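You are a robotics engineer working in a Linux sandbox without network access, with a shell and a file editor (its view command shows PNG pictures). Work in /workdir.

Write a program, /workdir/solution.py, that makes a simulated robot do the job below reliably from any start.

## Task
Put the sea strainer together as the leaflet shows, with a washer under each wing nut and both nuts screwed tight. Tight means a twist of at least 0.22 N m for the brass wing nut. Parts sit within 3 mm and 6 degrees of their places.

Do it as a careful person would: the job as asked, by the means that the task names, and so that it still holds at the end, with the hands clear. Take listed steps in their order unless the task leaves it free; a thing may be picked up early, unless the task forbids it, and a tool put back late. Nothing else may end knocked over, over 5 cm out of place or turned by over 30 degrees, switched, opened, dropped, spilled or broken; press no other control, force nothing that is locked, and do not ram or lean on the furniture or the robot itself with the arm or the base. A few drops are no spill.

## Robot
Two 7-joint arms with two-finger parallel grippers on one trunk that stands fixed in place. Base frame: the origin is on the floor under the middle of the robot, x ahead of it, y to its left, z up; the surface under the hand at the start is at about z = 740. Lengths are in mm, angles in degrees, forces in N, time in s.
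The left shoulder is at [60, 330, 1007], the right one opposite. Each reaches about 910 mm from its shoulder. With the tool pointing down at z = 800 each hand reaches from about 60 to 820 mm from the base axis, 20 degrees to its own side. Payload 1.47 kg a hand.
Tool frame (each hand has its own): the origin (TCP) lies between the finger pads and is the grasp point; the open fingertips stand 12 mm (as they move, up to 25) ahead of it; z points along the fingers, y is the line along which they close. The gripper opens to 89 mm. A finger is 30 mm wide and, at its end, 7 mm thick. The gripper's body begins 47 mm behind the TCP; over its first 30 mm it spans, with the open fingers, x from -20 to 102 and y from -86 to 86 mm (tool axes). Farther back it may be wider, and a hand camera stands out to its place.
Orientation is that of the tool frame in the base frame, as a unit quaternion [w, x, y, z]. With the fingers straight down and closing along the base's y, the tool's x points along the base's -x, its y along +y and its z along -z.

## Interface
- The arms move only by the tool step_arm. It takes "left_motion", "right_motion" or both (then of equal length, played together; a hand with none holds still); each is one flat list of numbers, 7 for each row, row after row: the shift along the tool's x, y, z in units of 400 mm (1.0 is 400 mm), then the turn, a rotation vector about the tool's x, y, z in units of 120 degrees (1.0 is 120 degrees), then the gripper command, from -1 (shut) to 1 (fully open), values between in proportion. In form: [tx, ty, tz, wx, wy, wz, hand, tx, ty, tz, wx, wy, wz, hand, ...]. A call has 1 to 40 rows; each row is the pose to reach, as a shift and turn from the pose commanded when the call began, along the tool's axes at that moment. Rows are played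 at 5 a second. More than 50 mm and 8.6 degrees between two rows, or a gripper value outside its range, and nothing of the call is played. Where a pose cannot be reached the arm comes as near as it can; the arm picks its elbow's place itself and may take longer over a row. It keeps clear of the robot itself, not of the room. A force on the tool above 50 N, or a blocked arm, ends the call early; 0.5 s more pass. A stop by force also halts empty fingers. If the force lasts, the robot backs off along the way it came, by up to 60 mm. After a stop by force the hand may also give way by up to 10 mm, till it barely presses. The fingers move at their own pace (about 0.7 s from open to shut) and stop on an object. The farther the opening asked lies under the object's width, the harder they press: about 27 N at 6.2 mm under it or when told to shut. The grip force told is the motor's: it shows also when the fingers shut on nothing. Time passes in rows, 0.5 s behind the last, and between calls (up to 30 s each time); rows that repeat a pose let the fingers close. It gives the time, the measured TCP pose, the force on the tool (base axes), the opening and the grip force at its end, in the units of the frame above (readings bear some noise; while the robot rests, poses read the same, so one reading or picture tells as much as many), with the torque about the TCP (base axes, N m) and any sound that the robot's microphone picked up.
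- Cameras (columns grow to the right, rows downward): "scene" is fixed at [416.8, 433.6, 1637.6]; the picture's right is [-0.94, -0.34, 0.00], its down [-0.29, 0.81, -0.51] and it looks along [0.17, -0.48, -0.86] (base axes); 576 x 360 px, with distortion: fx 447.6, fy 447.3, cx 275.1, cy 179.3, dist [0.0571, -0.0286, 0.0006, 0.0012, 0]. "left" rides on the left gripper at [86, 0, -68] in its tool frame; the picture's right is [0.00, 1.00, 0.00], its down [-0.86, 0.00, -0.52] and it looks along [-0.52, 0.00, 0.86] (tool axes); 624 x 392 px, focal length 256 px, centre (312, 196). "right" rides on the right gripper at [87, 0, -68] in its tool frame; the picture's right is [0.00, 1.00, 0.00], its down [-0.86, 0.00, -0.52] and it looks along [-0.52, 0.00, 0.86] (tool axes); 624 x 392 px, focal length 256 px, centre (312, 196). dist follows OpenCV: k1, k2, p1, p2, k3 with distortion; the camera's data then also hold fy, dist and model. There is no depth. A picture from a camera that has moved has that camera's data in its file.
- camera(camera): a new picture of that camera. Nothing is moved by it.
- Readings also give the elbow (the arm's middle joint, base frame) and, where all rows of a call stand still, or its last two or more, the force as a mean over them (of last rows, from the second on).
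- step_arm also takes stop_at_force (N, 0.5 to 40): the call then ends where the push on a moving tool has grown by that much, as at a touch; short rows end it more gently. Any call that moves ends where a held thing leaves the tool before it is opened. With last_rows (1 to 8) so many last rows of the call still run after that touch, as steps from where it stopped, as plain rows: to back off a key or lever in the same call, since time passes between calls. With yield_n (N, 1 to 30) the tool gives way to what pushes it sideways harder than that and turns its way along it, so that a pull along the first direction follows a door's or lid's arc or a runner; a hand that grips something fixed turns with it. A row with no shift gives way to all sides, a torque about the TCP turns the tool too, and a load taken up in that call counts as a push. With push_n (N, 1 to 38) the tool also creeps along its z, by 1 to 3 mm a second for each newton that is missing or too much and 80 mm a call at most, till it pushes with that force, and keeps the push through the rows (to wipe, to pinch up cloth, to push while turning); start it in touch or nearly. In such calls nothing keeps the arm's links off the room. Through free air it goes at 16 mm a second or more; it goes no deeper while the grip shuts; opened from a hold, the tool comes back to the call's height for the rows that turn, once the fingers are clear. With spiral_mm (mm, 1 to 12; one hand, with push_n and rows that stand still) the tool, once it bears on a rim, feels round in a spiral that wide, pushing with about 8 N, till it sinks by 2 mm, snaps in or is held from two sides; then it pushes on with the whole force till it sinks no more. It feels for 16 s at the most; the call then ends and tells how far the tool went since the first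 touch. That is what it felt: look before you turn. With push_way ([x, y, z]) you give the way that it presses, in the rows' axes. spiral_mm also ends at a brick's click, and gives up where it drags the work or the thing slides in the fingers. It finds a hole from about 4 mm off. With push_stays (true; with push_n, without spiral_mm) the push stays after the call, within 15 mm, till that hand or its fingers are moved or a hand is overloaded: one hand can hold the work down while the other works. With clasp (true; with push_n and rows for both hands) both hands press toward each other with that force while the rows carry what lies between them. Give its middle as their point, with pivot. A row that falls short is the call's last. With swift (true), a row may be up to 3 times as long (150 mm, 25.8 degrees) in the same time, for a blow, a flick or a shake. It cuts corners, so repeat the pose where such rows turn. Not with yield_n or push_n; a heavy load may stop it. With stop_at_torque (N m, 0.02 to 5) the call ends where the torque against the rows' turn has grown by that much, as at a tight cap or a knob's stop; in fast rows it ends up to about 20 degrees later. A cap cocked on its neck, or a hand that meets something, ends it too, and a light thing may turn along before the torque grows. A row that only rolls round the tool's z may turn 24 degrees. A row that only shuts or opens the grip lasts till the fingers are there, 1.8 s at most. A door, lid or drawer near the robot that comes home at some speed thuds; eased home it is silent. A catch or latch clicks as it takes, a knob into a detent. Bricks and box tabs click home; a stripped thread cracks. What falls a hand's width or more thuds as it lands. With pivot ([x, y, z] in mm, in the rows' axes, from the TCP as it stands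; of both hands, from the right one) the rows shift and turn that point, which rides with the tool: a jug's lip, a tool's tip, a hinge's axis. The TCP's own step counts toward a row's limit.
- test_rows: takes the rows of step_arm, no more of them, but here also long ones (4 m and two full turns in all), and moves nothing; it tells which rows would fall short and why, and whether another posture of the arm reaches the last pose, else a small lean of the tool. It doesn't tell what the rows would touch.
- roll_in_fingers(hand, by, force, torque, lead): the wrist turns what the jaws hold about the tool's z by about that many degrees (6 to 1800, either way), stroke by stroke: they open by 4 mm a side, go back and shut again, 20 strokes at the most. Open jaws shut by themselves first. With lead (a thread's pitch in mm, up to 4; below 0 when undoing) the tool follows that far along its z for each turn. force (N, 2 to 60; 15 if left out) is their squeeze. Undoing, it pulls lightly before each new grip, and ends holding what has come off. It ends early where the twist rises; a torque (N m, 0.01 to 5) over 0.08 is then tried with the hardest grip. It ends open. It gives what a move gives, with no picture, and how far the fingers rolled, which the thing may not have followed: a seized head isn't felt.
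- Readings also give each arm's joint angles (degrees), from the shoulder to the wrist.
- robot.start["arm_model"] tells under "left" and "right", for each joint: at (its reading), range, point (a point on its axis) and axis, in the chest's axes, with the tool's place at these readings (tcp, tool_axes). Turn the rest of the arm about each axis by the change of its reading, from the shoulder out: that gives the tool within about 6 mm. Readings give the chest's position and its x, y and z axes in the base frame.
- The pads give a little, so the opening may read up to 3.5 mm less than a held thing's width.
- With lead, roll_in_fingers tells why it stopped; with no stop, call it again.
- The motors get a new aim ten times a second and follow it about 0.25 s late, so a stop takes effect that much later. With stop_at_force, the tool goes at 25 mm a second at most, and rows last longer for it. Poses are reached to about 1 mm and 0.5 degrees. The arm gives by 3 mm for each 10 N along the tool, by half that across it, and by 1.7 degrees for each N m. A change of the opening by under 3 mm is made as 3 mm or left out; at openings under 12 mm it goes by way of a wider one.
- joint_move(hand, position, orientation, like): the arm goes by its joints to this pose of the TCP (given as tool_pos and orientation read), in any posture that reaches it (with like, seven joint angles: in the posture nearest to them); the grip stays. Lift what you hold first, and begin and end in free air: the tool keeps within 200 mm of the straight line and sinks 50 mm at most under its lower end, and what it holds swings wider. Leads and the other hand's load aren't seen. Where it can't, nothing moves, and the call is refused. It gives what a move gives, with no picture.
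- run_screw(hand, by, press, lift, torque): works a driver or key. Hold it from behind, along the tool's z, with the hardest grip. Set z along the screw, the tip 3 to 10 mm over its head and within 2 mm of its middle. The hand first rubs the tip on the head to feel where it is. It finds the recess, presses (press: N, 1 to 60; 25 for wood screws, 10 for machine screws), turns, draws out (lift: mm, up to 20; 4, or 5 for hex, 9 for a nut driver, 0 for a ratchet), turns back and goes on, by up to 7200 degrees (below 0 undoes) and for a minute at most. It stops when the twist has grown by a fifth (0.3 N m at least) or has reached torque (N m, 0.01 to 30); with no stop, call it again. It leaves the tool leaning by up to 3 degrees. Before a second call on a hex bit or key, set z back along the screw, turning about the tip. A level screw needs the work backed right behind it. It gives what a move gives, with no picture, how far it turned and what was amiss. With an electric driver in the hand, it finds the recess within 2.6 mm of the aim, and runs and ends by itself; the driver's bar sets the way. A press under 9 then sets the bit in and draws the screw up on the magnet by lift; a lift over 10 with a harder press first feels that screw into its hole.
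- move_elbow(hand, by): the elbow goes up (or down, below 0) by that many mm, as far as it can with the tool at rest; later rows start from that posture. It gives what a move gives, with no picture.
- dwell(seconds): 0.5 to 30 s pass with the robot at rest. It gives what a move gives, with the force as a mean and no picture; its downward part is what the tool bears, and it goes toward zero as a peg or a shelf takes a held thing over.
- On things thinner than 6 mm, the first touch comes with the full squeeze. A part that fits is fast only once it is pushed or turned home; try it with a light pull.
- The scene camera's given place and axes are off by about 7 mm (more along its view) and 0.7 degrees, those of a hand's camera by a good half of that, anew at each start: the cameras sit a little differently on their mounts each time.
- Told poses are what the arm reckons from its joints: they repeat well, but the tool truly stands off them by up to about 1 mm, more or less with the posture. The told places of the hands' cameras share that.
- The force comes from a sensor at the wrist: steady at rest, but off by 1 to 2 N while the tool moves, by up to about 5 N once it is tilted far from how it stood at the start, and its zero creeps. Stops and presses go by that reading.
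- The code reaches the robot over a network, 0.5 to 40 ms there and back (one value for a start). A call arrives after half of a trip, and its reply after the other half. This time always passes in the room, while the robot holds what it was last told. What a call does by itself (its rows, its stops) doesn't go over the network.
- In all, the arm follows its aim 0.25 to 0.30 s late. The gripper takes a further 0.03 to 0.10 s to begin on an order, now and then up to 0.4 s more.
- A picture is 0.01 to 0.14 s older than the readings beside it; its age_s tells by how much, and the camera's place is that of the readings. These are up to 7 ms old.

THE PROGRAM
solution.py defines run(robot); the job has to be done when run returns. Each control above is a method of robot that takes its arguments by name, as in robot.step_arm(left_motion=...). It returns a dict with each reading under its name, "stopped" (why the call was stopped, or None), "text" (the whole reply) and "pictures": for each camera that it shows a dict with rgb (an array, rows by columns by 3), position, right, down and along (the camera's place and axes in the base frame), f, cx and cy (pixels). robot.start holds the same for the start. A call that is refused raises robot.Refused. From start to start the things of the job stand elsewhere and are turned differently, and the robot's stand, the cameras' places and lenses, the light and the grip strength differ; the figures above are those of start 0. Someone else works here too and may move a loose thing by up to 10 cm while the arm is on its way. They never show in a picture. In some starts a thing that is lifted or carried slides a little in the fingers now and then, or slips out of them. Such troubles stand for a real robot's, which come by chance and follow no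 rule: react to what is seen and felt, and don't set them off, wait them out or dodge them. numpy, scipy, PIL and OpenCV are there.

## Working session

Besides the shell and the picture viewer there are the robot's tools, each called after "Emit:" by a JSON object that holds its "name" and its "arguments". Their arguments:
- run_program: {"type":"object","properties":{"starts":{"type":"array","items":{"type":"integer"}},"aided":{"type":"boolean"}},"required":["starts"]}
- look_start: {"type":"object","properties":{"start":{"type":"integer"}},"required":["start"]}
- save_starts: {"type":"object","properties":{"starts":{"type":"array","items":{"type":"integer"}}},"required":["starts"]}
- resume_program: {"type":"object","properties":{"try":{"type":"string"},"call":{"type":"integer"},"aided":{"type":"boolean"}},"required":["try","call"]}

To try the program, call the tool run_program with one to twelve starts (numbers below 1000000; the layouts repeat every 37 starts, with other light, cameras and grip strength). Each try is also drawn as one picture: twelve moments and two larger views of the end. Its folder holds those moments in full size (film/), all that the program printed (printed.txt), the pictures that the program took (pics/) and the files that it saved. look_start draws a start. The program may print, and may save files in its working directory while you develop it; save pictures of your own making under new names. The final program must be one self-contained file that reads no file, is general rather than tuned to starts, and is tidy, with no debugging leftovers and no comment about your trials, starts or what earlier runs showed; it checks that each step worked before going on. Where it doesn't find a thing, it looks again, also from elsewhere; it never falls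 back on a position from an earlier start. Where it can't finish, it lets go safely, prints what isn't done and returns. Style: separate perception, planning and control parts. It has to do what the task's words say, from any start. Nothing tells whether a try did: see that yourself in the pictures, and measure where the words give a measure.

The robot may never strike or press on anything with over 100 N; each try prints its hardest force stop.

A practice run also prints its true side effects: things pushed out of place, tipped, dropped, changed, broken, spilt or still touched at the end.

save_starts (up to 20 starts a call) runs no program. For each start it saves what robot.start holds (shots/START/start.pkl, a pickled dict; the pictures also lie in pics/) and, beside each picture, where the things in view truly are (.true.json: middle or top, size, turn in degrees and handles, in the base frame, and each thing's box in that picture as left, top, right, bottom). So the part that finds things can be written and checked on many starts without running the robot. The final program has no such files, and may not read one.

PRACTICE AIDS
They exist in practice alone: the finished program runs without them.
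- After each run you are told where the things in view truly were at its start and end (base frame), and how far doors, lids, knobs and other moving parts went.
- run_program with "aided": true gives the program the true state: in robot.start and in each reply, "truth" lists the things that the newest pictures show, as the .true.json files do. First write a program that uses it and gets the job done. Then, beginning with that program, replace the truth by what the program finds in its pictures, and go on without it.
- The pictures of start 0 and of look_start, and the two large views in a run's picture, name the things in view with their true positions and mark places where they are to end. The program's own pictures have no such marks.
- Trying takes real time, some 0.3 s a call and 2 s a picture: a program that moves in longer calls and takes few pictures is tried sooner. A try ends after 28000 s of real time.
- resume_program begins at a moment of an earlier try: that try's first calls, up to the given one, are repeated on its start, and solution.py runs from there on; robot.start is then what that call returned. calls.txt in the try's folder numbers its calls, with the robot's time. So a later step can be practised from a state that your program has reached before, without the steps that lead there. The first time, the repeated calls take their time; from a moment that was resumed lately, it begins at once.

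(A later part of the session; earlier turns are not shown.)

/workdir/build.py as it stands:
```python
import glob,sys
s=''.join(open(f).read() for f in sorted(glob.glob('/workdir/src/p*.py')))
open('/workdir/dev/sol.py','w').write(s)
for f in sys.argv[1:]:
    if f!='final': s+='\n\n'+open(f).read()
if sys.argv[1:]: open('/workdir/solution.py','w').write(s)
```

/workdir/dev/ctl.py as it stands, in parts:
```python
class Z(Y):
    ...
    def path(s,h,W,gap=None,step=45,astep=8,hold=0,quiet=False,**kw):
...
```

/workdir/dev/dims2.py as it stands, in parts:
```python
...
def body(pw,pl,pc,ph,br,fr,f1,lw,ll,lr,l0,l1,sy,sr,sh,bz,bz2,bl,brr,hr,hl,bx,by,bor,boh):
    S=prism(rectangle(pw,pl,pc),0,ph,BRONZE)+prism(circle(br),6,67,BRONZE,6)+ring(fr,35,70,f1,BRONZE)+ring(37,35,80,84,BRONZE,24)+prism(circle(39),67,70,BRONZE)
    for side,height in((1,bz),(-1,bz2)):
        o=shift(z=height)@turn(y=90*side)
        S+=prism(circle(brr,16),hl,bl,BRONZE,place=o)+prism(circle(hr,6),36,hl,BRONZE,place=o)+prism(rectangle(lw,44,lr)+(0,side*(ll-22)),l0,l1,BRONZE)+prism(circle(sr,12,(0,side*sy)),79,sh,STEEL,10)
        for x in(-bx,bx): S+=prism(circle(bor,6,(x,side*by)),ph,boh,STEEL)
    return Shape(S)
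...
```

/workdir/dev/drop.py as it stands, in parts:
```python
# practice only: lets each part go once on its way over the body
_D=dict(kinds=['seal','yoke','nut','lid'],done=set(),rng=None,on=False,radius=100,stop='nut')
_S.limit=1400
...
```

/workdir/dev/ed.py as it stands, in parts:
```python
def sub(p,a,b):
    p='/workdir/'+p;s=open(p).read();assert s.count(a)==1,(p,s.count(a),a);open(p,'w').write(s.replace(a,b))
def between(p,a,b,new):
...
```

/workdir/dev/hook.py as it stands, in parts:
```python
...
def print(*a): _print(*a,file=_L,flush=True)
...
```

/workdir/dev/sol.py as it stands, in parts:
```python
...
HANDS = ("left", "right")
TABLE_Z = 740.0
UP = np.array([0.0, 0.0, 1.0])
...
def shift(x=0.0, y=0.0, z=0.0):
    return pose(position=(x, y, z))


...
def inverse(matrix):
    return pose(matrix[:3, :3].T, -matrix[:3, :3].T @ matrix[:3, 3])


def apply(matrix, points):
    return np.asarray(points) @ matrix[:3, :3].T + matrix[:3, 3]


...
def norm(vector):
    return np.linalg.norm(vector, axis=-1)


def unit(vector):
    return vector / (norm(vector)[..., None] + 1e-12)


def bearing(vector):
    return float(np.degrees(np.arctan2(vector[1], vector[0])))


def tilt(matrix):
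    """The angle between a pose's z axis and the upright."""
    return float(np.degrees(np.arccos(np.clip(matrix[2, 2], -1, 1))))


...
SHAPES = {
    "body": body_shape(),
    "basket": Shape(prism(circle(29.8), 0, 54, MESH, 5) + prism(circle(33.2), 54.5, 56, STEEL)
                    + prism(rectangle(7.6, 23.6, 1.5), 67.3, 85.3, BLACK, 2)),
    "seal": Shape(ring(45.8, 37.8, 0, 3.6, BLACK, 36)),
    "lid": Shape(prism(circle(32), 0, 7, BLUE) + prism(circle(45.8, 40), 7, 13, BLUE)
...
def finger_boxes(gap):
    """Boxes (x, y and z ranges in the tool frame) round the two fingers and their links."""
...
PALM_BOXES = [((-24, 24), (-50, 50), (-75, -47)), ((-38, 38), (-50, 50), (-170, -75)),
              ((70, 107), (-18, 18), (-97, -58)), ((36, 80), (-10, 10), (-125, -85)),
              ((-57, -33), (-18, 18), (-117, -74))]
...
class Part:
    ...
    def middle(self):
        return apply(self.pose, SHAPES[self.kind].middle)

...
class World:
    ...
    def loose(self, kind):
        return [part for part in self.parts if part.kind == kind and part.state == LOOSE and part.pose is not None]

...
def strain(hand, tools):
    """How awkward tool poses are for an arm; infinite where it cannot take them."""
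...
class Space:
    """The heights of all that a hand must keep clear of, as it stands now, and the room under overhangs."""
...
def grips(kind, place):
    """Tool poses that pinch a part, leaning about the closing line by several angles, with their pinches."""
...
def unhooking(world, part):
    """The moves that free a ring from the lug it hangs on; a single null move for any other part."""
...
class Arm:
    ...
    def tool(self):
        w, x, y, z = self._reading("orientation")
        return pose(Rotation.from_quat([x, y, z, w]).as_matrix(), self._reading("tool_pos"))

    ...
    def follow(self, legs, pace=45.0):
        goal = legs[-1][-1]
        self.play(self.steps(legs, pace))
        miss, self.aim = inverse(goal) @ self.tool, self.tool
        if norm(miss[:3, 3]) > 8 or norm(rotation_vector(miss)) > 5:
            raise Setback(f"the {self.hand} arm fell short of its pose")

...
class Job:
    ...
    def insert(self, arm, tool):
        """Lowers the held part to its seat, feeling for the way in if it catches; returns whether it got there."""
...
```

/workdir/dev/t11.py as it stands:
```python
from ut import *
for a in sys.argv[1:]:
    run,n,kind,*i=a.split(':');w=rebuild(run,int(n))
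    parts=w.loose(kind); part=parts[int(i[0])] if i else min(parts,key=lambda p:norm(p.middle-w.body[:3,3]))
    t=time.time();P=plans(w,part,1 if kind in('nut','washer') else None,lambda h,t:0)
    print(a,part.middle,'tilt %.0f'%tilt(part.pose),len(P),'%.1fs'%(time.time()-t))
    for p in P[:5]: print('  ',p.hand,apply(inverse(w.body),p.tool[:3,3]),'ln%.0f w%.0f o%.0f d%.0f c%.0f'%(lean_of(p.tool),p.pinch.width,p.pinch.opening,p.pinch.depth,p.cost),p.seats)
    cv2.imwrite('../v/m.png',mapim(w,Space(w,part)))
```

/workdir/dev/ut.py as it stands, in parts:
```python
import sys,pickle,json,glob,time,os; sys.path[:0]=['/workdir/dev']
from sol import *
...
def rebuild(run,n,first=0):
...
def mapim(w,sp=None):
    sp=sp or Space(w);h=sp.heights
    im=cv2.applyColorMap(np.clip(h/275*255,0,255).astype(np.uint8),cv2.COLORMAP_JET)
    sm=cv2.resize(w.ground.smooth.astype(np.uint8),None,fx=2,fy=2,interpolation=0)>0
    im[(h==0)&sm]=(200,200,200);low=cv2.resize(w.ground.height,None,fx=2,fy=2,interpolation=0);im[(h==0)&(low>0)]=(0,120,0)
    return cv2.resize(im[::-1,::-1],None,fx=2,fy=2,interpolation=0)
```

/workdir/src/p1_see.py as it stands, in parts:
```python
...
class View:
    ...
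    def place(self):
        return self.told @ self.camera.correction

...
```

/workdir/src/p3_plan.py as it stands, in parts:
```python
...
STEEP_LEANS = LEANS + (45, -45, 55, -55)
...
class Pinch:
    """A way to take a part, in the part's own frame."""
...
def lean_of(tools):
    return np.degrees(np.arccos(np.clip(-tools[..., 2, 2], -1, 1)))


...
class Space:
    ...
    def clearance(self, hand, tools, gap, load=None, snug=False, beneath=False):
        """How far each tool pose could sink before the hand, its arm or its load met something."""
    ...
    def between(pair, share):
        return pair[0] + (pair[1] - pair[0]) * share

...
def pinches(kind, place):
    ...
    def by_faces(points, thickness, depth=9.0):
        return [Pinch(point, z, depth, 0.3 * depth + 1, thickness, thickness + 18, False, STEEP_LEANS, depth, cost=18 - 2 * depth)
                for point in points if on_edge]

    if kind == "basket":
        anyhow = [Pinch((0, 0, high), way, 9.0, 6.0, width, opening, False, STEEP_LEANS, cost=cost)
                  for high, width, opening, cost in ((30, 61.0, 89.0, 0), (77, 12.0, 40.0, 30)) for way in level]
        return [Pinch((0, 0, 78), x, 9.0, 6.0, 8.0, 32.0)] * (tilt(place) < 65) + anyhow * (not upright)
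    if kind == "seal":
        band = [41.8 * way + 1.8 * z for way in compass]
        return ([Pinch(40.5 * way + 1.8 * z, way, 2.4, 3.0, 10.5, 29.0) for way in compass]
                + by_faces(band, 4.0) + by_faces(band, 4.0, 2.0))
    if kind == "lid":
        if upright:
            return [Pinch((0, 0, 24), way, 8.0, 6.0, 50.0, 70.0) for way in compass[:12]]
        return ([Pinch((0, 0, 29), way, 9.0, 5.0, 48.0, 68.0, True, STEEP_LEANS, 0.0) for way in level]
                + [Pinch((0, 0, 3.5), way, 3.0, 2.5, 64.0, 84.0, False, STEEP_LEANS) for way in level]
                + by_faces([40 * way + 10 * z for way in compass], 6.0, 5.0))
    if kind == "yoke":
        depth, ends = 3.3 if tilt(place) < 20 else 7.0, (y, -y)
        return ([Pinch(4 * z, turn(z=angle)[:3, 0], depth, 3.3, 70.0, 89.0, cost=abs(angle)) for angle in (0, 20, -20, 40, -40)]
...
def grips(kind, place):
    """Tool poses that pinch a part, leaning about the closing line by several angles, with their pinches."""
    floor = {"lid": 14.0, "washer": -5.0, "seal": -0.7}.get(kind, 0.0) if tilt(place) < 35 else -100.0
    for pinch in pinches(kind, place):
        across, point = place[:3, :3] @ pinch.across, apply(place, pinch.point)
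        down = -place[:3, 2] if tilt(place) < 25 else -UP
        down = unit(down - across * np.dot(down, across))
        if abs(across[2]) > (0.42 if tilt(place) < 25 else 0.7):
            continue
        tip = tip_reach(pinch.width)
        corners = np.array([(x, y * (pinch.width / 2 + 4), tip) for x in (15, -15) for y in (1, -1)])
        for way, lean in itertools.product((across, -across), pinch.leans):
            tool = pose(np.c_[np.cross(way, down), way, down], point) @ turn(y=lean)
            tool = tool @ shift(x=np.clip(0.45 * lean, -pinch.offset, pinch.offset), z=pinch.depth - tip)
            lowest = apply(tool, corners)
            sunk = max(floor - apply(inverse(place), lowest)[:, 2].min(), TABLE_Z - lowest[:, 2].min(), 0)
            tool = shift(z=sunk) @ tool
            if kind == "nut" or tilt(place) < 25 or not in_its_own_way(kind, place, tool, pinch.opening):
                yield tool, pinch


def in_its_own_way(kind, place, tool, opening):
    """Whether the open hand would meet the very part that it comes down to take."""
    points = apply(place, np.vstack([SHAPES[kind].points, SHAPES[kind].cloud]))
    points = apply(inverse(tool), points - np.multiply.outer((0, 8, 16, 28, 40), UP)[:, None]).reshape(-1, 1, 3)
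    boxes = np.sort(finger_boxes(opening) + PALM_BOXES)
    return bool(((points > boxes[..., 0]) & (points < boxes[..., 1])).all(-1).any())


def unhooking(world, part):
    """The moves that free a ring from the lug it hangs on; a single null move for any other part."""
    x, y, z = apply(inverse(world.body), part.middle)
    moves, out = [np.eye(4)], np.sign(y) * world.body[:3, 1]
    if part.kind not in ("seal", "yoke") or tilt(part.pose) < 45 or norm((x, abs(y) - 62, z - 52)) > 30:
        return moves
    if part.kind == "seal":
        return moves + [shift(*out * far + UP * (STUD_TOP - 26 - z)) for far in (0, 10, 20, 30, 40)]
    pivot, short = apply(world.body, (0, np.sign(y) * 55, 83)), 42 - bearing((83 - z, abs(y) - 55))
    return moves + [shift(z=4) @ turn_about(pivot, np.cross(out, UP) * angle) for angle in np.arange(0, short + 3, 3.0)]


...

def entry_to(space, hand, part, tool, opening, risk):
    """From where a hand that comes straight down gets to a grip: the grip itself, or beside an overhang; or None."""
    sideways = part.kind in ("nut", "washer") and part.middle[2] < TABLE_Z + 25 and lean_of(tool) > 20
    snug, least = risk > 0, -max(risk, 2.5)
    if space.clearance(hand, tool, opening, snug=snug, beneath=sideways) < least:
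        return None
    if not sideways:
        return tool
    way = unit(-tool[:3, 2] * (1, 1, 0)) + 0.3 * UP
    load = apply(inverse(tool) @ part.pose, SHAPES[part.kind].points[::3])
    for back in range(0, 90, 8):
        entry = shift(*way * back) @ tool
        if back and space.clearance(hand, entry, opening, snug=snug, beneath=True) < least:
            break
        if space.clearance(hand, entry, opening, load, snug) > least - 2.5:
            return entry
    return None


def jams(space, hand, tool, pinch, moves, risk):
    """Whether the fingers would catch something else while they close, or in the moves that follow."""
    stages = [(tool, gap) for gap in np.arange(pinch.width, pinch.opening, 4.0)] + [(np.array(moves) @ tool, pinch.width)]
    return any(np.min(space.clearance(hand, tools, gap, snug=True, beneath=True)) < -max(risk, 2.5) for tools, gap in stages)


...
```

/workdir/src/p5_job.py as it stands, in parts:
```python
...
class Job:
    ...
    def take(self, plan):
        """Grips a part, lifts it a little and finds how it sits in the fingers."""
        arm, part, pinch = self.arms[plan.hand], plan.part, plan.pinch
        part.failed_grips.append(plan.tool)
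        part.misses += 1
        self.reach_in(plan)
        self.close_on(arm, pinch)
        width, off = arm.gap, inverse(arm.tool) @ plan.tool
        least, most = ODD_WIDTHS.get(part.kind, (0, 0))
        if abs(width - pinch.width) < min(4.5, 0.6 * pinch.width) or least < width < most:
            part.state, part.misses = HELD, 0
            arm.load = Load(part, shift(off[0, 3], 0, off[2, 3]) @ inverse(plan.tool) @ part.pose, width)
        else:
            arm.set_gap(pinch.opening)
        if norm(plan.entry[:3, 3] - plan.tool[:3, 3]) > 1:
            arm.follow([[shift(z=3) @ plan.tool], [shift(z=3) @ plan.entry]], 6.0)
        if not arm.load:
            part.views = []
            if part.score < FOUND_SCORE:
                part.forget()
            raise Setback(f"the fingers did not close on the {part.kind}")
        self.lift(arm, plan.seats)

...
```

```bash
cd /workdir; cat dev/ed.py; cat > /tmp/e1.py <<'E'
import sys; sys.path.insert(0,'/workdir/dev')
from ed import *
P='src/p3_plan.py'
sub(P,'''        return ([Pinch(40.5 * way + 1.8 * z, way, 2.4, 3.0, 10.5, 29.0) for way in compass]
                + by_faces(band, 4.0) + by_faces(band, 4.0, 2.0))
''','''        by_wall = [Pinch(40.5 * way + 1.8 * z, way, 2.4, 3.0, 10.5, 29.0) for way in compass]
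        from_aside = [replace(pinch, depth=7.0, may_seat=False, leans=STEEP_LEANS[-6:], offset=0.0) for pinch in by_wall]
        return by_wall + from_aside * on_edge + by_faces(band, 4.0) + by_faces(band, 4.0, 2.0)
''')
between(P,'''            tool = shift(z=sunk) @ tool
''','''def unhooking''','''            tool = shift(z=sunk) @ tool
            if not in_its_own_way(kind, place, tool, pinch.opening):
                yield tool, pinch


def in_its_own_way(kind, place, tool, opening, rises=(0,)):
    """Whether the open hand would meet the very part that it is to take, at a pose or at these heights over it."""
    if kind == "nut" or tilt(place) < 25:
        return False
    points = apply(place, np.vstack([SHAPES[kind].points, SHAPES[kind].cloud]))
    points = apply(inverse(tool), points - np.multiply.outer(rises, UP)[:, None]).reshape(-1, 1, 3)
    boxes = np.sort(finger_boxes(opening) + PALM_BOXES)
    return bool(((points > boxes[..., 0]) & (points < boxes[..., 1])).all(-1).any())


''')
print(open('/workdir/'+P).read().split('yield tool, pinch')[1][:1200])
E
cp -r src src_037b; python /tmp/e1.py
```

```text
def sub(p,a,b):
    p='/workdir/'+p;s=open(p).read();assert s.count(a)==1,(p,s.count(a),a);open(p,'w').write(s.replace(a,b))
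def between(p,a,b,new):
    p='/workdir/'+p;s=open(p).read();i=s.index(a);j=s.index(b,i) if b else len(s);open(p,'w').write(s[:i]+new+s[j:])



def in_its_own_way(kind, place, tool, opening, rises=(0,)):
    """Whether the open hand would meet the very part that it is to take, at a pose or at these heights over it."""
    if kind == "nut" or tilt(place) < 25:
        return False
    points = apply(place, np.vstack([SHAPES[kind].points, SHAPES[kind].cloud]))
    points = apply(inverse(tool), points - np.multiply.outer(rises, UP)[:, None]).reshape(-1, 1, 3)
    boxes = np.sort(finger_boxes(opening) + PALM_BOXES)
    return bool(((points > boxes[..., 0]) & (points < boxes[..., 1])).all(-1).any())


def unhooking(world, part):
    """The moves that free a ring from the lug it hangs on; a single null move for any other part."""
    x, y, z = apply(inverse(world.body), part.middle)
    moves, out = [np.eye(4)], np.sign(y) * world.body[:3, 1]
    if part.kind not in ("seal", "yoke") or tilt(part.pose) < 45 or norm((x, abs(y) - 62, z - 52)) > 30:
        return moves
    if part.kind == "seal":
        return moves + [shift(*out * far + UP * (STUD_TOP - 26 - z)) for far in (0, 10, 20, 30, 40)]
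    pivot, short = apply(world.body, (0, np.sign(y) * 55, 83)), 42 - bearing((83 - z, abs(y) - 55))
    return moves + [shift(z=4) @ tu
```

```bash
cd /workdir; cat > /tmp/e2.py <<'E'
import sys; sys.path.insert(0,'/workdir/dev')
from ed import *
P='src/p3_plan.py'
between(P,'def entry_to(','def jams(','''def entry_to(space, hand, part, tool, opening, risk):
    """From where a hand that comes straight down gets to a grip: the grip itself, or beside an overhang; or None."""
    small = part.kind in ("nut", "washer")
    overhung = part.middle[2] < TABLE_Z + 25 if small else part.kind == "seal" and tilt(part.pose) > 45
    sideways = overhung and lean_of(tool) > 20
    snug, least = risk > 0, -max(risk, 2.5)
    way = unit(-tool[:3, 2] * (1, 1, 0)) + 0.3 * UP if small else -tool[:3, 2]
    load = apply(inverse(tool) @ part.pose, SHAPES[part.kind].points[::3]) if small else None
    for back in range(0, 90 if sideways else 1, 8):
        entry = shift(*way * back) @ tool
        if (space.clearance(hand, entry, opening, snug=snug, beneath=sideways) < least
                or in_its_own_way(part.kind, part.pose, entry, opening)):
            return None
        if not (sideways and space.clearance(hand, entry, opening, load, snug) < least - 2.5
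                or in_its_own_way(part.kind, part.pose, entry, opening, (8, 16, 28, 40))):
            return entry
    return None


''')
sub('src/p5_job.py','''        if norm(plan.entry[:3, 3] - plan.tool[:3, 3]) > 1:
            arm.follow([[shift(z=3)''','''        if norm(plan.entry[:3, 3] - plan.tool[:3, 3]) > 1 and not (arm.load and part.kind == "seal"):
            arm.follow([[shift(z=3)''')
E
python /tmp/e2.py; python build.py; cd dev; sed -i 's/,p.seats)/,p.seats,"entry %.0f"%norm(p.entry[:3,3]-p.tool[:3,3]))/' t11.py; python t11.py 037_start150:21:seal 037_start151:21:seal 037_start152:23:seal; grep -l LANDED ../runs/03[67]*/log.txt | xargs grep "LANDED seal"
```

```text
037_start150:21:seal [568.   16.7 783.8] tilt 79 0 1.0s
037_start151:21:seal [570.5  66.3 784.9] tilt 78 13 1.0s
   left [40.8 72.6 35.8] ln52 w10 o20 d7 c148 False entry 16
   left [39.4 74.5 33.7] ln60 w10 o20 d7 c154 False entry 16
   left [ 11.4  42.1 106.5] ln12 w4 o13 d2 c403 False entry 0
   right [ 11.4  42.1 106.5] ln12 w4 o13 d2 c403 False entry 0
   left [-24.7  44.3 102.5] ln20 w4 o13 d2 c405 False entry 0
037_start152:23:seal [668.9 -31.1 784.5] tilt 79 4 0.8s
   right [-20.5  42.4 103.4] ln19 w4 o13 d2 c405 False entry 0
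   right [38.1 61.3 77.8] ln14 w4 o13 d9 c405 False entry 0
   left [-20.5  42.4 103.4] ln19 w4 o13 d2 c416 False entry 0
   left [-20.5  42.4 103.4] ln19 w4 o13 d2 c418 False entry 0
../runs/036_start144/log.txt:[98] LANDED seal v21 [(array([ 0.1, 17.3, 86. ]), 4, -102.0)]
../runs/036_start146/log.txt:[198] LANDED seal v50 [(array([-6.8, 16.4, 85. ]), 4, -79.0)]
../runs/036_start147/log.txt:[100] LANDED seal v24 [(array([ 7.5, 10.1, 85. ]), 4, -75.0)]
../runs/036_start150/log.txt:[215] LANDED seal v58 [(array([-1.2, 57.3, 45. ]), 80, -166.0)]
../runs/036_start151/log.txt:[100] LANDED seal v25 [(array([ 1.1, 54.8, 45. ]), 80, -142.0)]
../runs/036_start152/log.txt:[260] LANDED seal v60 [(array([-2.2, 53.5, 46. ]), 81, -171.0)]
../runs/036_start161/log.txt:[214] LANDED seal v58 [(array([-38.7, 463.3, 102. ]), 3, 123.0)]
../runs/037_start142/log.txt:[86] LANDED seal v20 [(array([-9.2, 63.5, 52. ]), 93, -36.0)]
../runs/037_start146/log.txt:[75] LANDED seal v18 [(array([-2.9, 61.3, 45. ]), 79, -81.0)]
../runs/037_start150/log.txt:[72] LANDED seal v18 [(array([-0.4, 57.1, 45. ]), 79, -148.0)]
../runs/037_start151/log.txt:[73] LANDED seal v18 [(array([ 1.2, 55.8, 45. ]), 77, 178.0)]
../runs/037_start152/log.txt:[82] LANDED seal v20 [(array([-2.3, 57.5, 45. ]), 79, -157.0)]
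../runs/037_start153/log.txt:[76] LANDED seal v19 [(array([ 5.6, 55.3, 53. ]), 100, 22.0)]
../runs/037_start154/log.txt:[98] LANDED seal v24 [(array([35.6, 24.3, 80. ]), 34, -104.0)]
../runs/037_start155/log.txt:[83] LANDED seal v20 [(array([13.8, 57.3, 54. ]), 92, 12.0)]
```

```bash
cd /workdir/dev; cat > t12.py <<'E'
from ut import *
import collections, sol
run,n,kind=sys.argv[1],int(sys.argv[2]),sys.argv[3]
w=rebuild(run,n)
parts=w.loose(kind); part=min(parts,key=lambda p:norm(p.middle-w.body[:3,3]))
print(w.body[:3,3],bearing(w.body[:3,1]), apply(inverse(w.body),part.middle))
sp=Space(w,part)
op=list(sol.grips(kind,part.pose));print(len(op))
mv=unhooking(w,part)
rows=[]
for tool,p in op:
  if p.width<5: continue
  pt=apply(inverse(w.body)@part.pose,p.point)
  o=p.width+9
  s=[round(float(min(999,max(strain(h,tool),strain(h,shift(z=45)@mv[-1]@tool))))) for h in HANDS]
  h='left'
  c=sp.clearance(h,tool,o,snug=True,beneath=True); c2=sp.clearance(h,tool,p.opening,snug=True,beneath=True)
  j=min(float(np.min(sp.clearance(h,m@tool,p.width,snug=True,beneath=True))) for m in mv)
  rows.append((round(float(c),1),round(float(c2),1),pt.round(0),round(float(lean_of(tool))),p.depth,round(j,1),s,entry_to(sp,h,part,tool,o,2.5) is not None))
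for r in sorted(rows,key=lambda r:-r[0])[:22]: print(r)
cv2.imwrite('../v/m.png',mapim(w,sp))
E
python t12.py 037_start150 21 seal; python t12.py 037_start152 23 seal;python t12.py 037_start151 21 seal
```

```text
[569.4 -40.1 740. ] 90.09111802003687 [-1.4 56.7 44. ]
974
(2.5, -17.0, array([33., 66., 25.]), 52, 7.0, -7.8, [13, 999], True)
(1.9, -11.9, array([33., 66., 25.]), 60, 7.0, -9.5, [16, 999], True)
(-5.4, -8.3, array([26., 67., 16.]), 53, 7.0, -13.1, [999, 999], False)
(-5.4, -8.3, array([26., 67., 16.]), 53, 7.0, -13.1, [13, 999], False)
(-7.4, -17.0, array([33., 66., 25.]), 52, 7.0, -7.8, [999, 999], False)
(-9.3, -12.2, array([26., 67., 16.]), 59, 7.0, -47.7, [15, 999], False)
(-9.7, -46.6, array([37., 65., 34.]), 56, 7.0, 15.3, [20, 999], False)
(-14.5, -14.5, array([26., 67., 16.]), 59, 7.0, -47.7, [999, 999], False)
(-14.7, -17.7, array([26., 67., 16.]), 65, 7.0, -48.5, [18, 999], False)
(-15.3, -44.4, array([37., 65., 34.]), 47, 7.0, -16.5, [999, 999], False)
(-15.3, -44.4, array([37., 65., 34.]), 47, 7.0, -16.5, [11, 999], False)
(-17.0, -46.6, array([37., 65., 34.]), 56, 7.0, -17.0, [999, 999], False)
(-26.8, -26.8, array([33., 66., 25.]), 60, 7.0, -26.8, [999, 999], False)
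(-27.3, -24.9, array([33., 66., 25.]), 44, 7.0, -6.0, [999, 999], False)
(-27.3, -24.9, array([33., 66., 25.]), 44, 7.0, -6.0, [9, 999], False)
(-29.3, -49.5, array([37., 65., 34.]), 37, 7.0, -27.6, [12, 999], False)
(-29.3, -49.5, array([37., 65., 34.]), 37, 7.0, -27.6, [7, 999], False)
(-30.1, -30.1, array([26., 67., 16.]), 65, 7.0, -48.5, [999, 999], False)
(-32.5, -45.2, array([-41.,  50.,  43.]), 55, 7.0, -27.5, [999, 999], False)
(-32.5, -45.2, array([-41.,  50.,  43.]), 55, 7.0, -27.5, [999, 999], False)
(-34.4, -42.9, array([-41.,  50.,  43.]), 45, 7.0, -30.1, [28, 999], False)
(-34.4, -42.9, array([-41.,  50.,  43.]), 45, 7.0, -30.1, [32, 999], False)
[670.3 -89.5 740. ] 90.0298281817611 [-1.4 58.6 44.2]
970
(-11.0, -13.8, array([-33.,  56.,  18.]), 64, 7.0, -11.9, [999, 999], False)
(-14.0, -11.2, array([35., 70., 31.]), 57, 7.0, -12.3, [14, 999], False)
(-16.4, -14.7, array([35., 70., 31.]), 48, 7.0, -0.8, [999, 999], False)
(-16.4, -14.7, array([35., 70., 31.]), 48, 7.0, -0.8, [11, 999], False)
(-16.9, -16.4, array([38., 68., 41.]), 55, 7.0, -11.2, [999, 999], False)
(-16.9, -16.4, array([38., 68., 41.]), 55, 7.0, -7.9, [19, 999], False)
(-18.1, -25.5, array([30., 70., 22.]), 47, 7.0, -15.2, [999, 999], False)
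(-18.1, -25.5, array([30., 70., 22.]), 47, 7.0, -15.2, [999, 999], False)
(-20.2, -20.2, array([35., 70., 31.]), 57, 7.0, -20.2, [999, 999], False)
(-20.7, -20.8, array([30., 70., 22.]), 54, 7.0, -21.4, [999, 999], False)
(-20.7, -20.8, array([30., 70., 22.]), 54, 7.0, -21.4, [23, 999], False)
(-23.0, -25.3, array([30., 70., 22.]), 62, 7.0, -22.4, [16, 999], False)
(-24.2, -25.6, array([-38.,  47.,  58.]), 57, 7.0, -22.5, [24, 999], False)
(-24.2, -25.6, array([-38.,  47.,  58.]), 57, 7.0, -22.5, [999, 999], False)
(-26.3, -28.7, array([35., 70., 31.]), 39, 7.0, -27.8, [999, 999], False)
(-26.3, -28.7, array([35., 70., 31.]), 39, 7.0, -27.8, [18, 999], False)
(-28.6, -28.6, array([30., 70., 22.]), 62, 7.0, -28.6, [999, 999], False)
(-29.7, -45.0, array([-41.,  49.,  47.]), 55, 7.0, -29.5, [32, 999], False)
(-29.7, -45.0, array([-41.,  49.,  47.]), 55, 7.0, -29.5, [999, 999], False)
(-30.7, -30.7, array([-33.,  56.,  18.]), 64, 7.0, -30.7, [999, 999], False)
(-32.4, -35.0, array([-40.,  51.,  37.]), 56, 7.0, -32.0, [999, 999], False)
(-32.4, -35.0, array([-40.,  51.,  37.]), 56, 7.0, -32.0, [999, 999], False)
[569.8  10.2 740. ] 89.97020975230299 [ 0.6 56.1 44.9]
972
(3.7, -38.4, array([-35.,  62.,  26.]), 52, 7.0, 6.2, [999, 999], True)
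(3.1, -10.9, array([-35.,  62.,  26.]), 60, 7.0, 5.5, [999, 999], True)
(2.6, -38.9, array([36., 59., 25.]), 52, 7.0, 5.2, [12, 999], True)
(1.9, -36.7, array([36., 59., 25.]), 60, 7.0, 4.5, [16, 999], True)
(-6.2, -38.4, array([-35.,  62.,  26.]), 52, 7.0, -6.2, [999, 999], False)
(-7.3, -38.9, array([36., 59., 25.]), 52, 7.0, -7.3, [18, 999], False)
(-8.8, -30.9, array([-39.,  60.,  35.]), 56, 7.0, 16.5, [29, 999], False)
(-9.0, -11.9, array([-28.,  63.,  17.]), 59, 7.0, -10.7, [999, 999], False)
(-9.1, -31.4, array([40., 57., 34.]), 56, 7.0, 14.8, [14, 999], False)
(-14.4, -33.4, array([-39.,  60.,  35.]), 47, 7.0, 5.8, [24, 999], False)
(-14.4, -33.4, array([-39.,  60.,  35.]), 47, 7.0, 5.7, [24, 999], False)
(-14.4, -17.4, array([-28.,  63.,  17.]), 65, 7.0, -13.0, [999, 999], False)
(-14.5, -14.5, array([-28.,  63.,  17.]), 59, 7.0, -14.5, [999, 999], False)
(-14.7, -34.8, array([40., 57., 34.]), 47, 7.0, 4.3, [14, 999], False)
(-14.7, -34.8, array([40., 57., 34.]), 47, 7.0, 8.5, [11, 999], False)
(-15.8, -30.9, array([-39.,  60.,  35.]), 56, 7.0, -15.8, [27, 999], False)
(-17.1, -31.4, array([40., 57., 34.]), 56, 7.0, -17.1, [19, 999], False)
(-25.7, -25.7, array([-35.,  62.,  26.]), 60, 7.0, -25.7, [41, 999], False)
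(-26.4, -40.9, array([-35.,  62.,  26.]), 44, 7.0, 3.8, [999, 999], False)
(-26.4, -40.9, array([-35.,  62.,  26.]), 44, 7.0, 3.8, [999, 999], False)
(-26.5, -44.3, array([41., 55., 44.]), 55, 7.0, -6.4, [16, 999], False)
(-26.5, -44.3, array([41., 55., 44.]), 55, 7.0, -6.4, [14, 999], False)
```

```bash
cd /workdir; cp src_037b/* src/; cat > /tmp/e3.py <<'E'
import sys; sys.path.insert(0,'/workdir/dev')
from ed import *
P='src/p3_plan.py'
sub(P,'''        band = [41.8 * way + 1.8 * z for way in compass]
        return ([Pinch(40.5 * way + 1.8 * z, way, 2.4, 3.0, 10.5, 29.0) for way in compass]
                + by_faces(band, 4.0) + by_faces(band, 4.0, 2.0))
''','''        crest = 41.8 * unit(place[2, :3] * (1, 1, 0)) + 1.8 * z
        by_crest = [Pinch(crest + far * level[0], np.cross(level[0], place[2, :3]), 2.0, 2.5, 4.0, 18.0, False, (0,),
                          cost=15 + abs(far)) for far in (0, 10, -10, 16, -16, 22, -22) if abs(tilt(place) - 90) < 20]
        return ([Pinch(40.5 * way + 1.8 * z, way, 2.4, 3.0, 10.5, 29.0) for way in compass]
                + by_faces([41.8 * way + 1.8 * z for way in compass], 4.0) + by_crest)
''')
E
python /tmp/e3.py; python build.py; cd dev;  python t11.py 037_start150:21:seal 037_start151:21:seal 037_start152:23:seal 037_start146:21:seal 037_start142:23:seal 037_start153:22:seal 037_start155:23:seal 036_start150:61:seal 036_start151:28:seal; grep -n -A25 "LANDED seal" ../runs/037_start151/log.txt | cut -c1-200
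```

```text
037_start150:21:seal [568.   16.7 783.8] tilt 79 4 1.0s
   left [-21.9  44.9 107.8] ln0 w4 o18 d2 c214 False entry 0
   right [-21.9  44.9 107.8] ln0 w4 o18 d2 c214 False entry 0
   left [-21.9  44.9 107.8] ln0 w4 o18 d2 c215 False entry 0
   right [-21.9  44.9 107.8] ln0 w4 o18 d2 c219 False entry 0
037_start151:21:seal [570.5  66.3 784.9] tilt 78 8 1.0s
   left [ 22.2  46.2 108.6] ln0 w4 o18 d2 c153 False entry 0
   left [ 22.2  46.2 108.6] ln0 w4 o18 d2 c159 False entry 0
   right [ 22.2  46.2 108.6] ln0 w4 o18 d2 c172 False entry 0
   right [ 22.2  46.2 108.6] ln0 w4 o18 d2 c173 False entry 0
   left [-21.8  47.8 108.6] ln0 w4 o13 d2 c178 False entry 0
037_start152:23:seal [668.9 -31.1 784.5] tilt 79 4 0.9s
   right [-21.   46.  108.1] ln0 w4 o18 d2 c228 False entry 0
   left [-21.   46.  108.1] ln0 w4 o18 d2 c230 False entry 0
   left [-21.   46.  108.1] ln0 w4 o18 d2 c231 False entry 0
   right [38.1 61.3 77.8] ln14 w4 o13 d9 c405 False entry 0
037_start146:21:seal [566.8 123.2 784.5] tilt 79 28 1.0s
   left [31.2 69.8 83.8] ln11 w4 o13 d9 c214 False entry 0
   left [35.1 73.6 74.3] ln11 w4 o13 d9 c214 False entry 0
   left [36.4 76.4 63.8] ln11 w4 o13 d9 c214 False entry 0
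   left [-19.6  46.2 108.5] ln0 w4 o18 d2 c214 False entry 0
   left [-19.6  46.2 108.5] ln0 w4 o18 d2 c214 False entry 0
037_start142:23:seal [560.9 -28.1 792.5] tilt 87 166 1.2s
   left [-35.1  81.8  94.7] ln3 w4 o22 d9 c187 False entry 0
   left [-40.2  84.4  85.5] ln3 w4 o22 d9 c187 False entry 0
   left [-43.2  85.6  75. ] ln3 w4 o22 d9 c187 False entry 0
   left [-43.8  85.2  64.1] ln3 w4 o22 d9 c187 False entry 0
   left [-42.   83.4  53.5] ln3 w4 o22 d9 c187 False entry 0
037_start153:22:seal [626.7  15.6 791. ] tilt 80 73 1.0s
   left [44.9 71.7 63.3] ln10 w4 o22 d9 c188 False entry 0
   left [43.8 73.3 74.1] ln10 w4 o22 d9 c188 False entry 0
   left [40.  73.8 84.3] ln10 w4 o22 d9 c188 False entry 0
   left [34.  73.2 93.3] ln10 w4 o22 d9 c188 False entry 0
   left [43.6 71.3 63.7] ln13 w4 o22 d9 c189 False entry 0
037_start155:23:seal [584.1  67.2 792.6] tilt 88 83 1.0s
   left [ 37.9  55.1 102.6] ln2 w4 o22 d9 c187 False entry 0
   left [ 28.5  57.1 107.6] ln2 w4 o22 d9 c187 False entry 0
   left [ 36.6  55.3 102.9] ln8 w4 o22 d9 c188 False entry 0
   left [ 29.8  56.8 107.9] ln8 w4 o22 d9 c188 False entry 0
   left [ 27.1  57.4 108. ] ln8 w4 o22 d9 c188 False entry 0
036_start150:61:seal [567.1  17.8 784.5] tilt 80 8 0.9s
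   left [-22.5  46.2 108.5] ln0 w4 o18 d2 c215 False entry 0
   right [-22.5  46.2 108.5] ln0 w4 o18 d2 c215 False entry 0
   left [-22.5  46.2 108.5] ln0 w4 o18 d2 c216 False entry 0
   right [-22.5  46.2 108.5] ln0 w4 o18 d2 c221 False entry 0
   left [-16.7  47.5 108.6] ln0 w4 o13 d2 c234 False entry 0
036_start151:28:seal [570.5  65.5 784.8] tilt 81 6 0.9s
   left [ 22.1  45.4 109. ] ln0 w4 o18 d2 c215 False entry 0
   right [ 22.1  45.4 109. ] ln0 w4 o18 d2 c233 False entry 0
   right [ 22.1  45.4 109. ] ln0 w4 o18 d2 c233 False entry 0
   left [-21.6  50.9 109.2] ln0 w4 o13 d2 c240 False entry 0
   right [-21.6  50.9 109.2] ln0 w4 o13 d2 c243 False entry 0
32:[73] LANDED seal v18 [(array([ 1.2, 55.8, 45. ]), 77, 178.0)]
33-[83]   fallen seal [18, 19, 20, 21] 0.92 [570.5  66.3 784.9] tl78 | err[-0.5  0.3 -0.1] tl77
34-[85]   hover True 105.0 right [581.4  52.3 846.5] hd178 ln12 w4 c406
35-[88]   hover True 52.0 right [583.   52.1 846.6] hd179 ln15 w4 c413
36-[91]   hover True 52.0 right [546.4  54.2 843.2] hd176 ln21 w4 c441
37-[94]   hover True 52.0 right [583.2  51.7 846.3] hd179 ln15 w4 c414
38-[97]   hover True 52.0 right [546.8  53.8 843.2] hd176 ln21 w4 c441
39-[98] take v26 right [546.7  54.  843.3] hd175 ln21 DETOUR w4 e0 c439 sc0.85 [570.5  66.7 785.1] tl77 | err[-0.5  0.7  0.1] tl77
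40-Trying again: a finger met something over the seal.
41-[103]   hover True 105.0 right [546.7  54.  843.3] hd175 ln21 w4 c469
42-[106]   hover True 52.0 right [546.7  54.1 843.3] hd175 ln21 w4 c469
43-[107] take v28 right [546.6  53.9 843.2] hd176 ln21 DETOUR w4 e0 c470 sc0.84 [570.6  66.6 785.1] tl77 | err[-0.4  0.6  0.1] tl77
44-Trying again: a finger met something over the seal.
45-[109]   study seal
46-[120]   fallen seal [29, 30, 31] 0.91 [570.5  66.4 784.1] tl77 | err[-0.5  0.4 -0.9] tl77
47-[122]   hover True 105.0 right [547.2  54.2 842.7] hd176 ln20 w4 c499
48-[125]   hover True 52.0 right [561.2  52.4 847.6] hd177 ln15 w4 c404
49-[128]   hover True 52.0 right [572.3  51.7 848.1] hd177 ln15 w4 c404
50-[129] take v34 right [572.9  51.5 847.9] hd177 ln16 DETOUR w4 e0 c404 sc0.88 [570.8  66.5 785.1] tl77 | err[-0.2  0.5  0.1] tl77
51-Trying again: a finger met something over the seal.
52-[134]   hover True 105.0 right [558.9  52.3 847.1] hd176 ln21 w4 c405
53-[137]   hover True 52.0 right [558.8  52.3 847.1] hd176 ln21 w4 c405
54-[140]   hover True 52.0 right [563.3  52.  847.4] hd177 ln13 w4 c434
55-[141] take v37 right [563.5  52.  847.4] hd177 ln13 DETOUR w4 e0 c433 sc0.87 [570.8  66.6 785.1] tl77 | err[-0.2  0.6  0.1] tl77
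56-Trying again: the right arm fell short of its pose.
57-Trying again: the right arm fell short of its pose.
```

```bash
cd /workdir; sed "s/kinds=\['seal','yoke','nut','lid'\]/kinds=['seal']/; s/stop='nut'/stop='seal'/" dev/drop.py > dev/drop_seal.py; python build.py dev/hook.py dev/drop_seal.py; cat dev/tiny.sh
```

```text
#!/bin/bash
# tiny.sh RUNDIRS : only the events
for d in "$@"; do echo "#### $d"; awk '/== (screw|tighten)/{s=1} /== install/{s=0} !(s&&/left the tool/)' /workdir/runs/$d/log.txt | grep -E 'Trying|Stopped|Not done|put together|STOP|heard|lost|DROP|LANDED|fallen|MISSING|study|nudge|FAILED|insert False|== end|== install|Error|fall short|File' | grep -v 'it sank and bears' | sed 's/; the commanded pose is now the measured one//; s/ real [0-9]* cpu [0-9]*//; s/  */ /g; s/== install (.\([a-z]*\).*/<\1>/' | cut -c1-${W:-170} | awk '/>$/{printf "%s ",$0;next}1'; done
```

Emit:
{"name": "run_program", "arguments": {"starts": [150,151,152,146], "aided": true}}

```text
start 150: the program ran to its end; ended at 182 s after 125 calls; force stops 0; side effects: none; picture: runs/038_start150/film.png
truly, at the start (base frame, mm): strainer basket middle [607.0, 138.0, 783.0], turned -16.0 degrees; lid seal middle [561.0, 277.0, 747.0], turned -85.0 degrees; clear lid middle [377.0, -78.0, 758.0], turned -158.0 degrees; lid yoke middle [663.0, -212.0, 749.0], turned -91.0 degrees; steel washer middle [585.0, -192.0, 749.0], turned -90.0 degrees; steel washer middle [585.0, -248.0, 749.0], turned -90.0 degrees; brass wing nut middle [434.0, 42.0, 749.0], turned 84.0 degrees; brass wing nut middle [397.0, -246.0, 749.0], turned -59.0 degrees
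truly, at the end (base frame, mm): strainer basket middle [570.0, -41.0, 797.0], turned -90.0 degrees; lid seal middle [569.0, -41.0, 822.0], turned -98.0 degrees; clear lid middle [377.0, -78.0, 758.0], turned -158.0 degrees; lid yoke middle [663.0, -212.0, 749.0], turned -91.0 degrees; steel washer middle [585.0, -192.0, 749.0], turned -90.0 degrees; steel washer middle [585.0, -248.0, 749.0], turned -90.0 degrees; brass wing nut middle [434.0, 42.0, 749.0], turned 84.0 degrees; brass wing nut middle [397.0, -246.0, 749.0], turned -59.0 degrees

start 151: the program ran to its end; ended at 187 s after 130 calls; force stops 1, the hardest at 68 N; side effects: none; picture: runs/038_start151/film.png
truly, at the start (base frame, mm): strainer basket middle [410.0, 8.0, 783.0], turned 131.0 degrees; lid seal middle [511.0, 219.0, 742.0], turned -53.0 degrees; clear lid middle [359.0, 149.0, 758.0], turned 171.0 degrees; lid yoke middle [657.0, -225.0, 752.0], turned -97.0 degrees; steel washer middle [585.0, -142.0, 749.0], turned -90.0 degrees; steel washer middle [585.0, -198.0, 749.0], turned -90.0 degrees; brass wing nut middle [669.0, -50.0, 749.0], turned 154.0 degrees; brass wing nut middle [429.0, -101.0, 749.0], turned -169.0 degrees
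truly, at the end (base frame, mm): strainer basket middle [570.0, 8.0, 797.0], turned 92.0 degrees; lid seal middle [570.0, 11.0, 822.0], turned -65.0 degrees; clear lid middle [359.0, 149.0, 758.0], turned 171.0 degrees; lid yoke middle [657.0, -225.0, 752.0], turned -97.0 degrees; steel washer middle [585.0, -142.0, 749.0], turned -90.0 degrees; steel washer middle [585.0, -198.0, 749.0], turned -90.0 degrees; brass wing nut middle [669.0, -50.0, 749.0], turned 154.0 degrees; brass wing nut middle [429.0, -101.0, 749.0], turned -169.0 degrees

start 152: the program ran to its end; ended at 302 s after 202 calls; force stops 0; side effects: none; picture: runs/038_start152/film.png
truly, at the start (base frame, mm): strainer basket middle [589.0, -146.0, 783.0], turned -157.0 degrees; lid seal middle [620.0, 217.0, 742.0], turned -78.0 degrees; clear lid middle [722.0, 57.0, 758.0], turned 138.0 degrees; lid yoke middle [831.0, -308.0, 748.0], turned -58.0 degrees; steel washer middle [685.0, -242.0, 749.0], turned -90.0 degrees; steel washer middle [685.0, -298.0, 749.0], turned -90.0 degrees; brass wing nut middle [577.0, -62.0, 749.0], turned 129.0 degrees; brass wing nut middle [605.0, -294.0, 749.0], turned 140.0 degrees
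truly, at the end (base frame, mm): strainer basket middle [669.0, -90.0, 797.0], turned 90.0 degrees; lid seal middle [670.0, -91.0, 822.0], turned -88.0 degrees; clear lid middle [722.0, 57.0, 758.0], turned 138.0 degrees; lid yoke middle [831.0, -308.0, 748.0], turned -58.0 degrees; steel washer middle [685.0, -242.0, 749.0], turned -90.0 degrees; steel washer middle [685.0, -298.0, 749.0], turned -90.0 degrees; brass wing nut middle [577.0, -62.0, 749.0], turned 129.0 degrees; brass wing nut middle [605.0, -294.0, 749.0], turned 140.0 degrees

start 146: the program ran to its end; ended at 241 s after 158 calls; force stops 0; side effects: none; picture: runs/038_start146/film.png
truly, at the start (base frame, mm): strainer basket middle [481.0, 104.0, 783.0], turned -164.0 degrees; lid seal middle [538.0, 229.0, 742.0], turned -67.0 degrees; clear lid middle [726.0, 82.0, 758.0], turned -120.0 degrees; lid yoke middle [714.0, -150.0, 749.0], turned -60.0 degrees; steel washer middle [594.0, -90.0, 749.0], turned -89.0 degrees; steel washer middle [585.0, -148.0, 749.0], turned -90.0 degrees; brass wing nut middle [475.0, -245.0, 749.0], turned 90.0 degrees; brass wing nut middle [379.0, 64.0, 749.0], turned -19.0 degrees
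truly, at the end (base frame, mm): strainer basket middle [571.0, 61.0, 797.0], turned 90.0 degrees; lid seal middle [570.0, 61.0, 822.0], turned 10.0 degrees; clear lid middle [726.0, 82.0, 758.0], turned -120.0 degrees; lid yoke middle [714.0, -150.0, 749.0], turned -60.0 degrees; steel washer middle [594.0, -90.0, 749.0], turned -89.0 degrees; steel washer middle [585.0, -148.0, 749.0], turned -90.0 degrees; brass wing nut middle [475.0, -245.0, 749.0], turned 90.0 degrees; brass wing nut middle [379.0, 64.0, 749.0], turned -19.0 degrees
```

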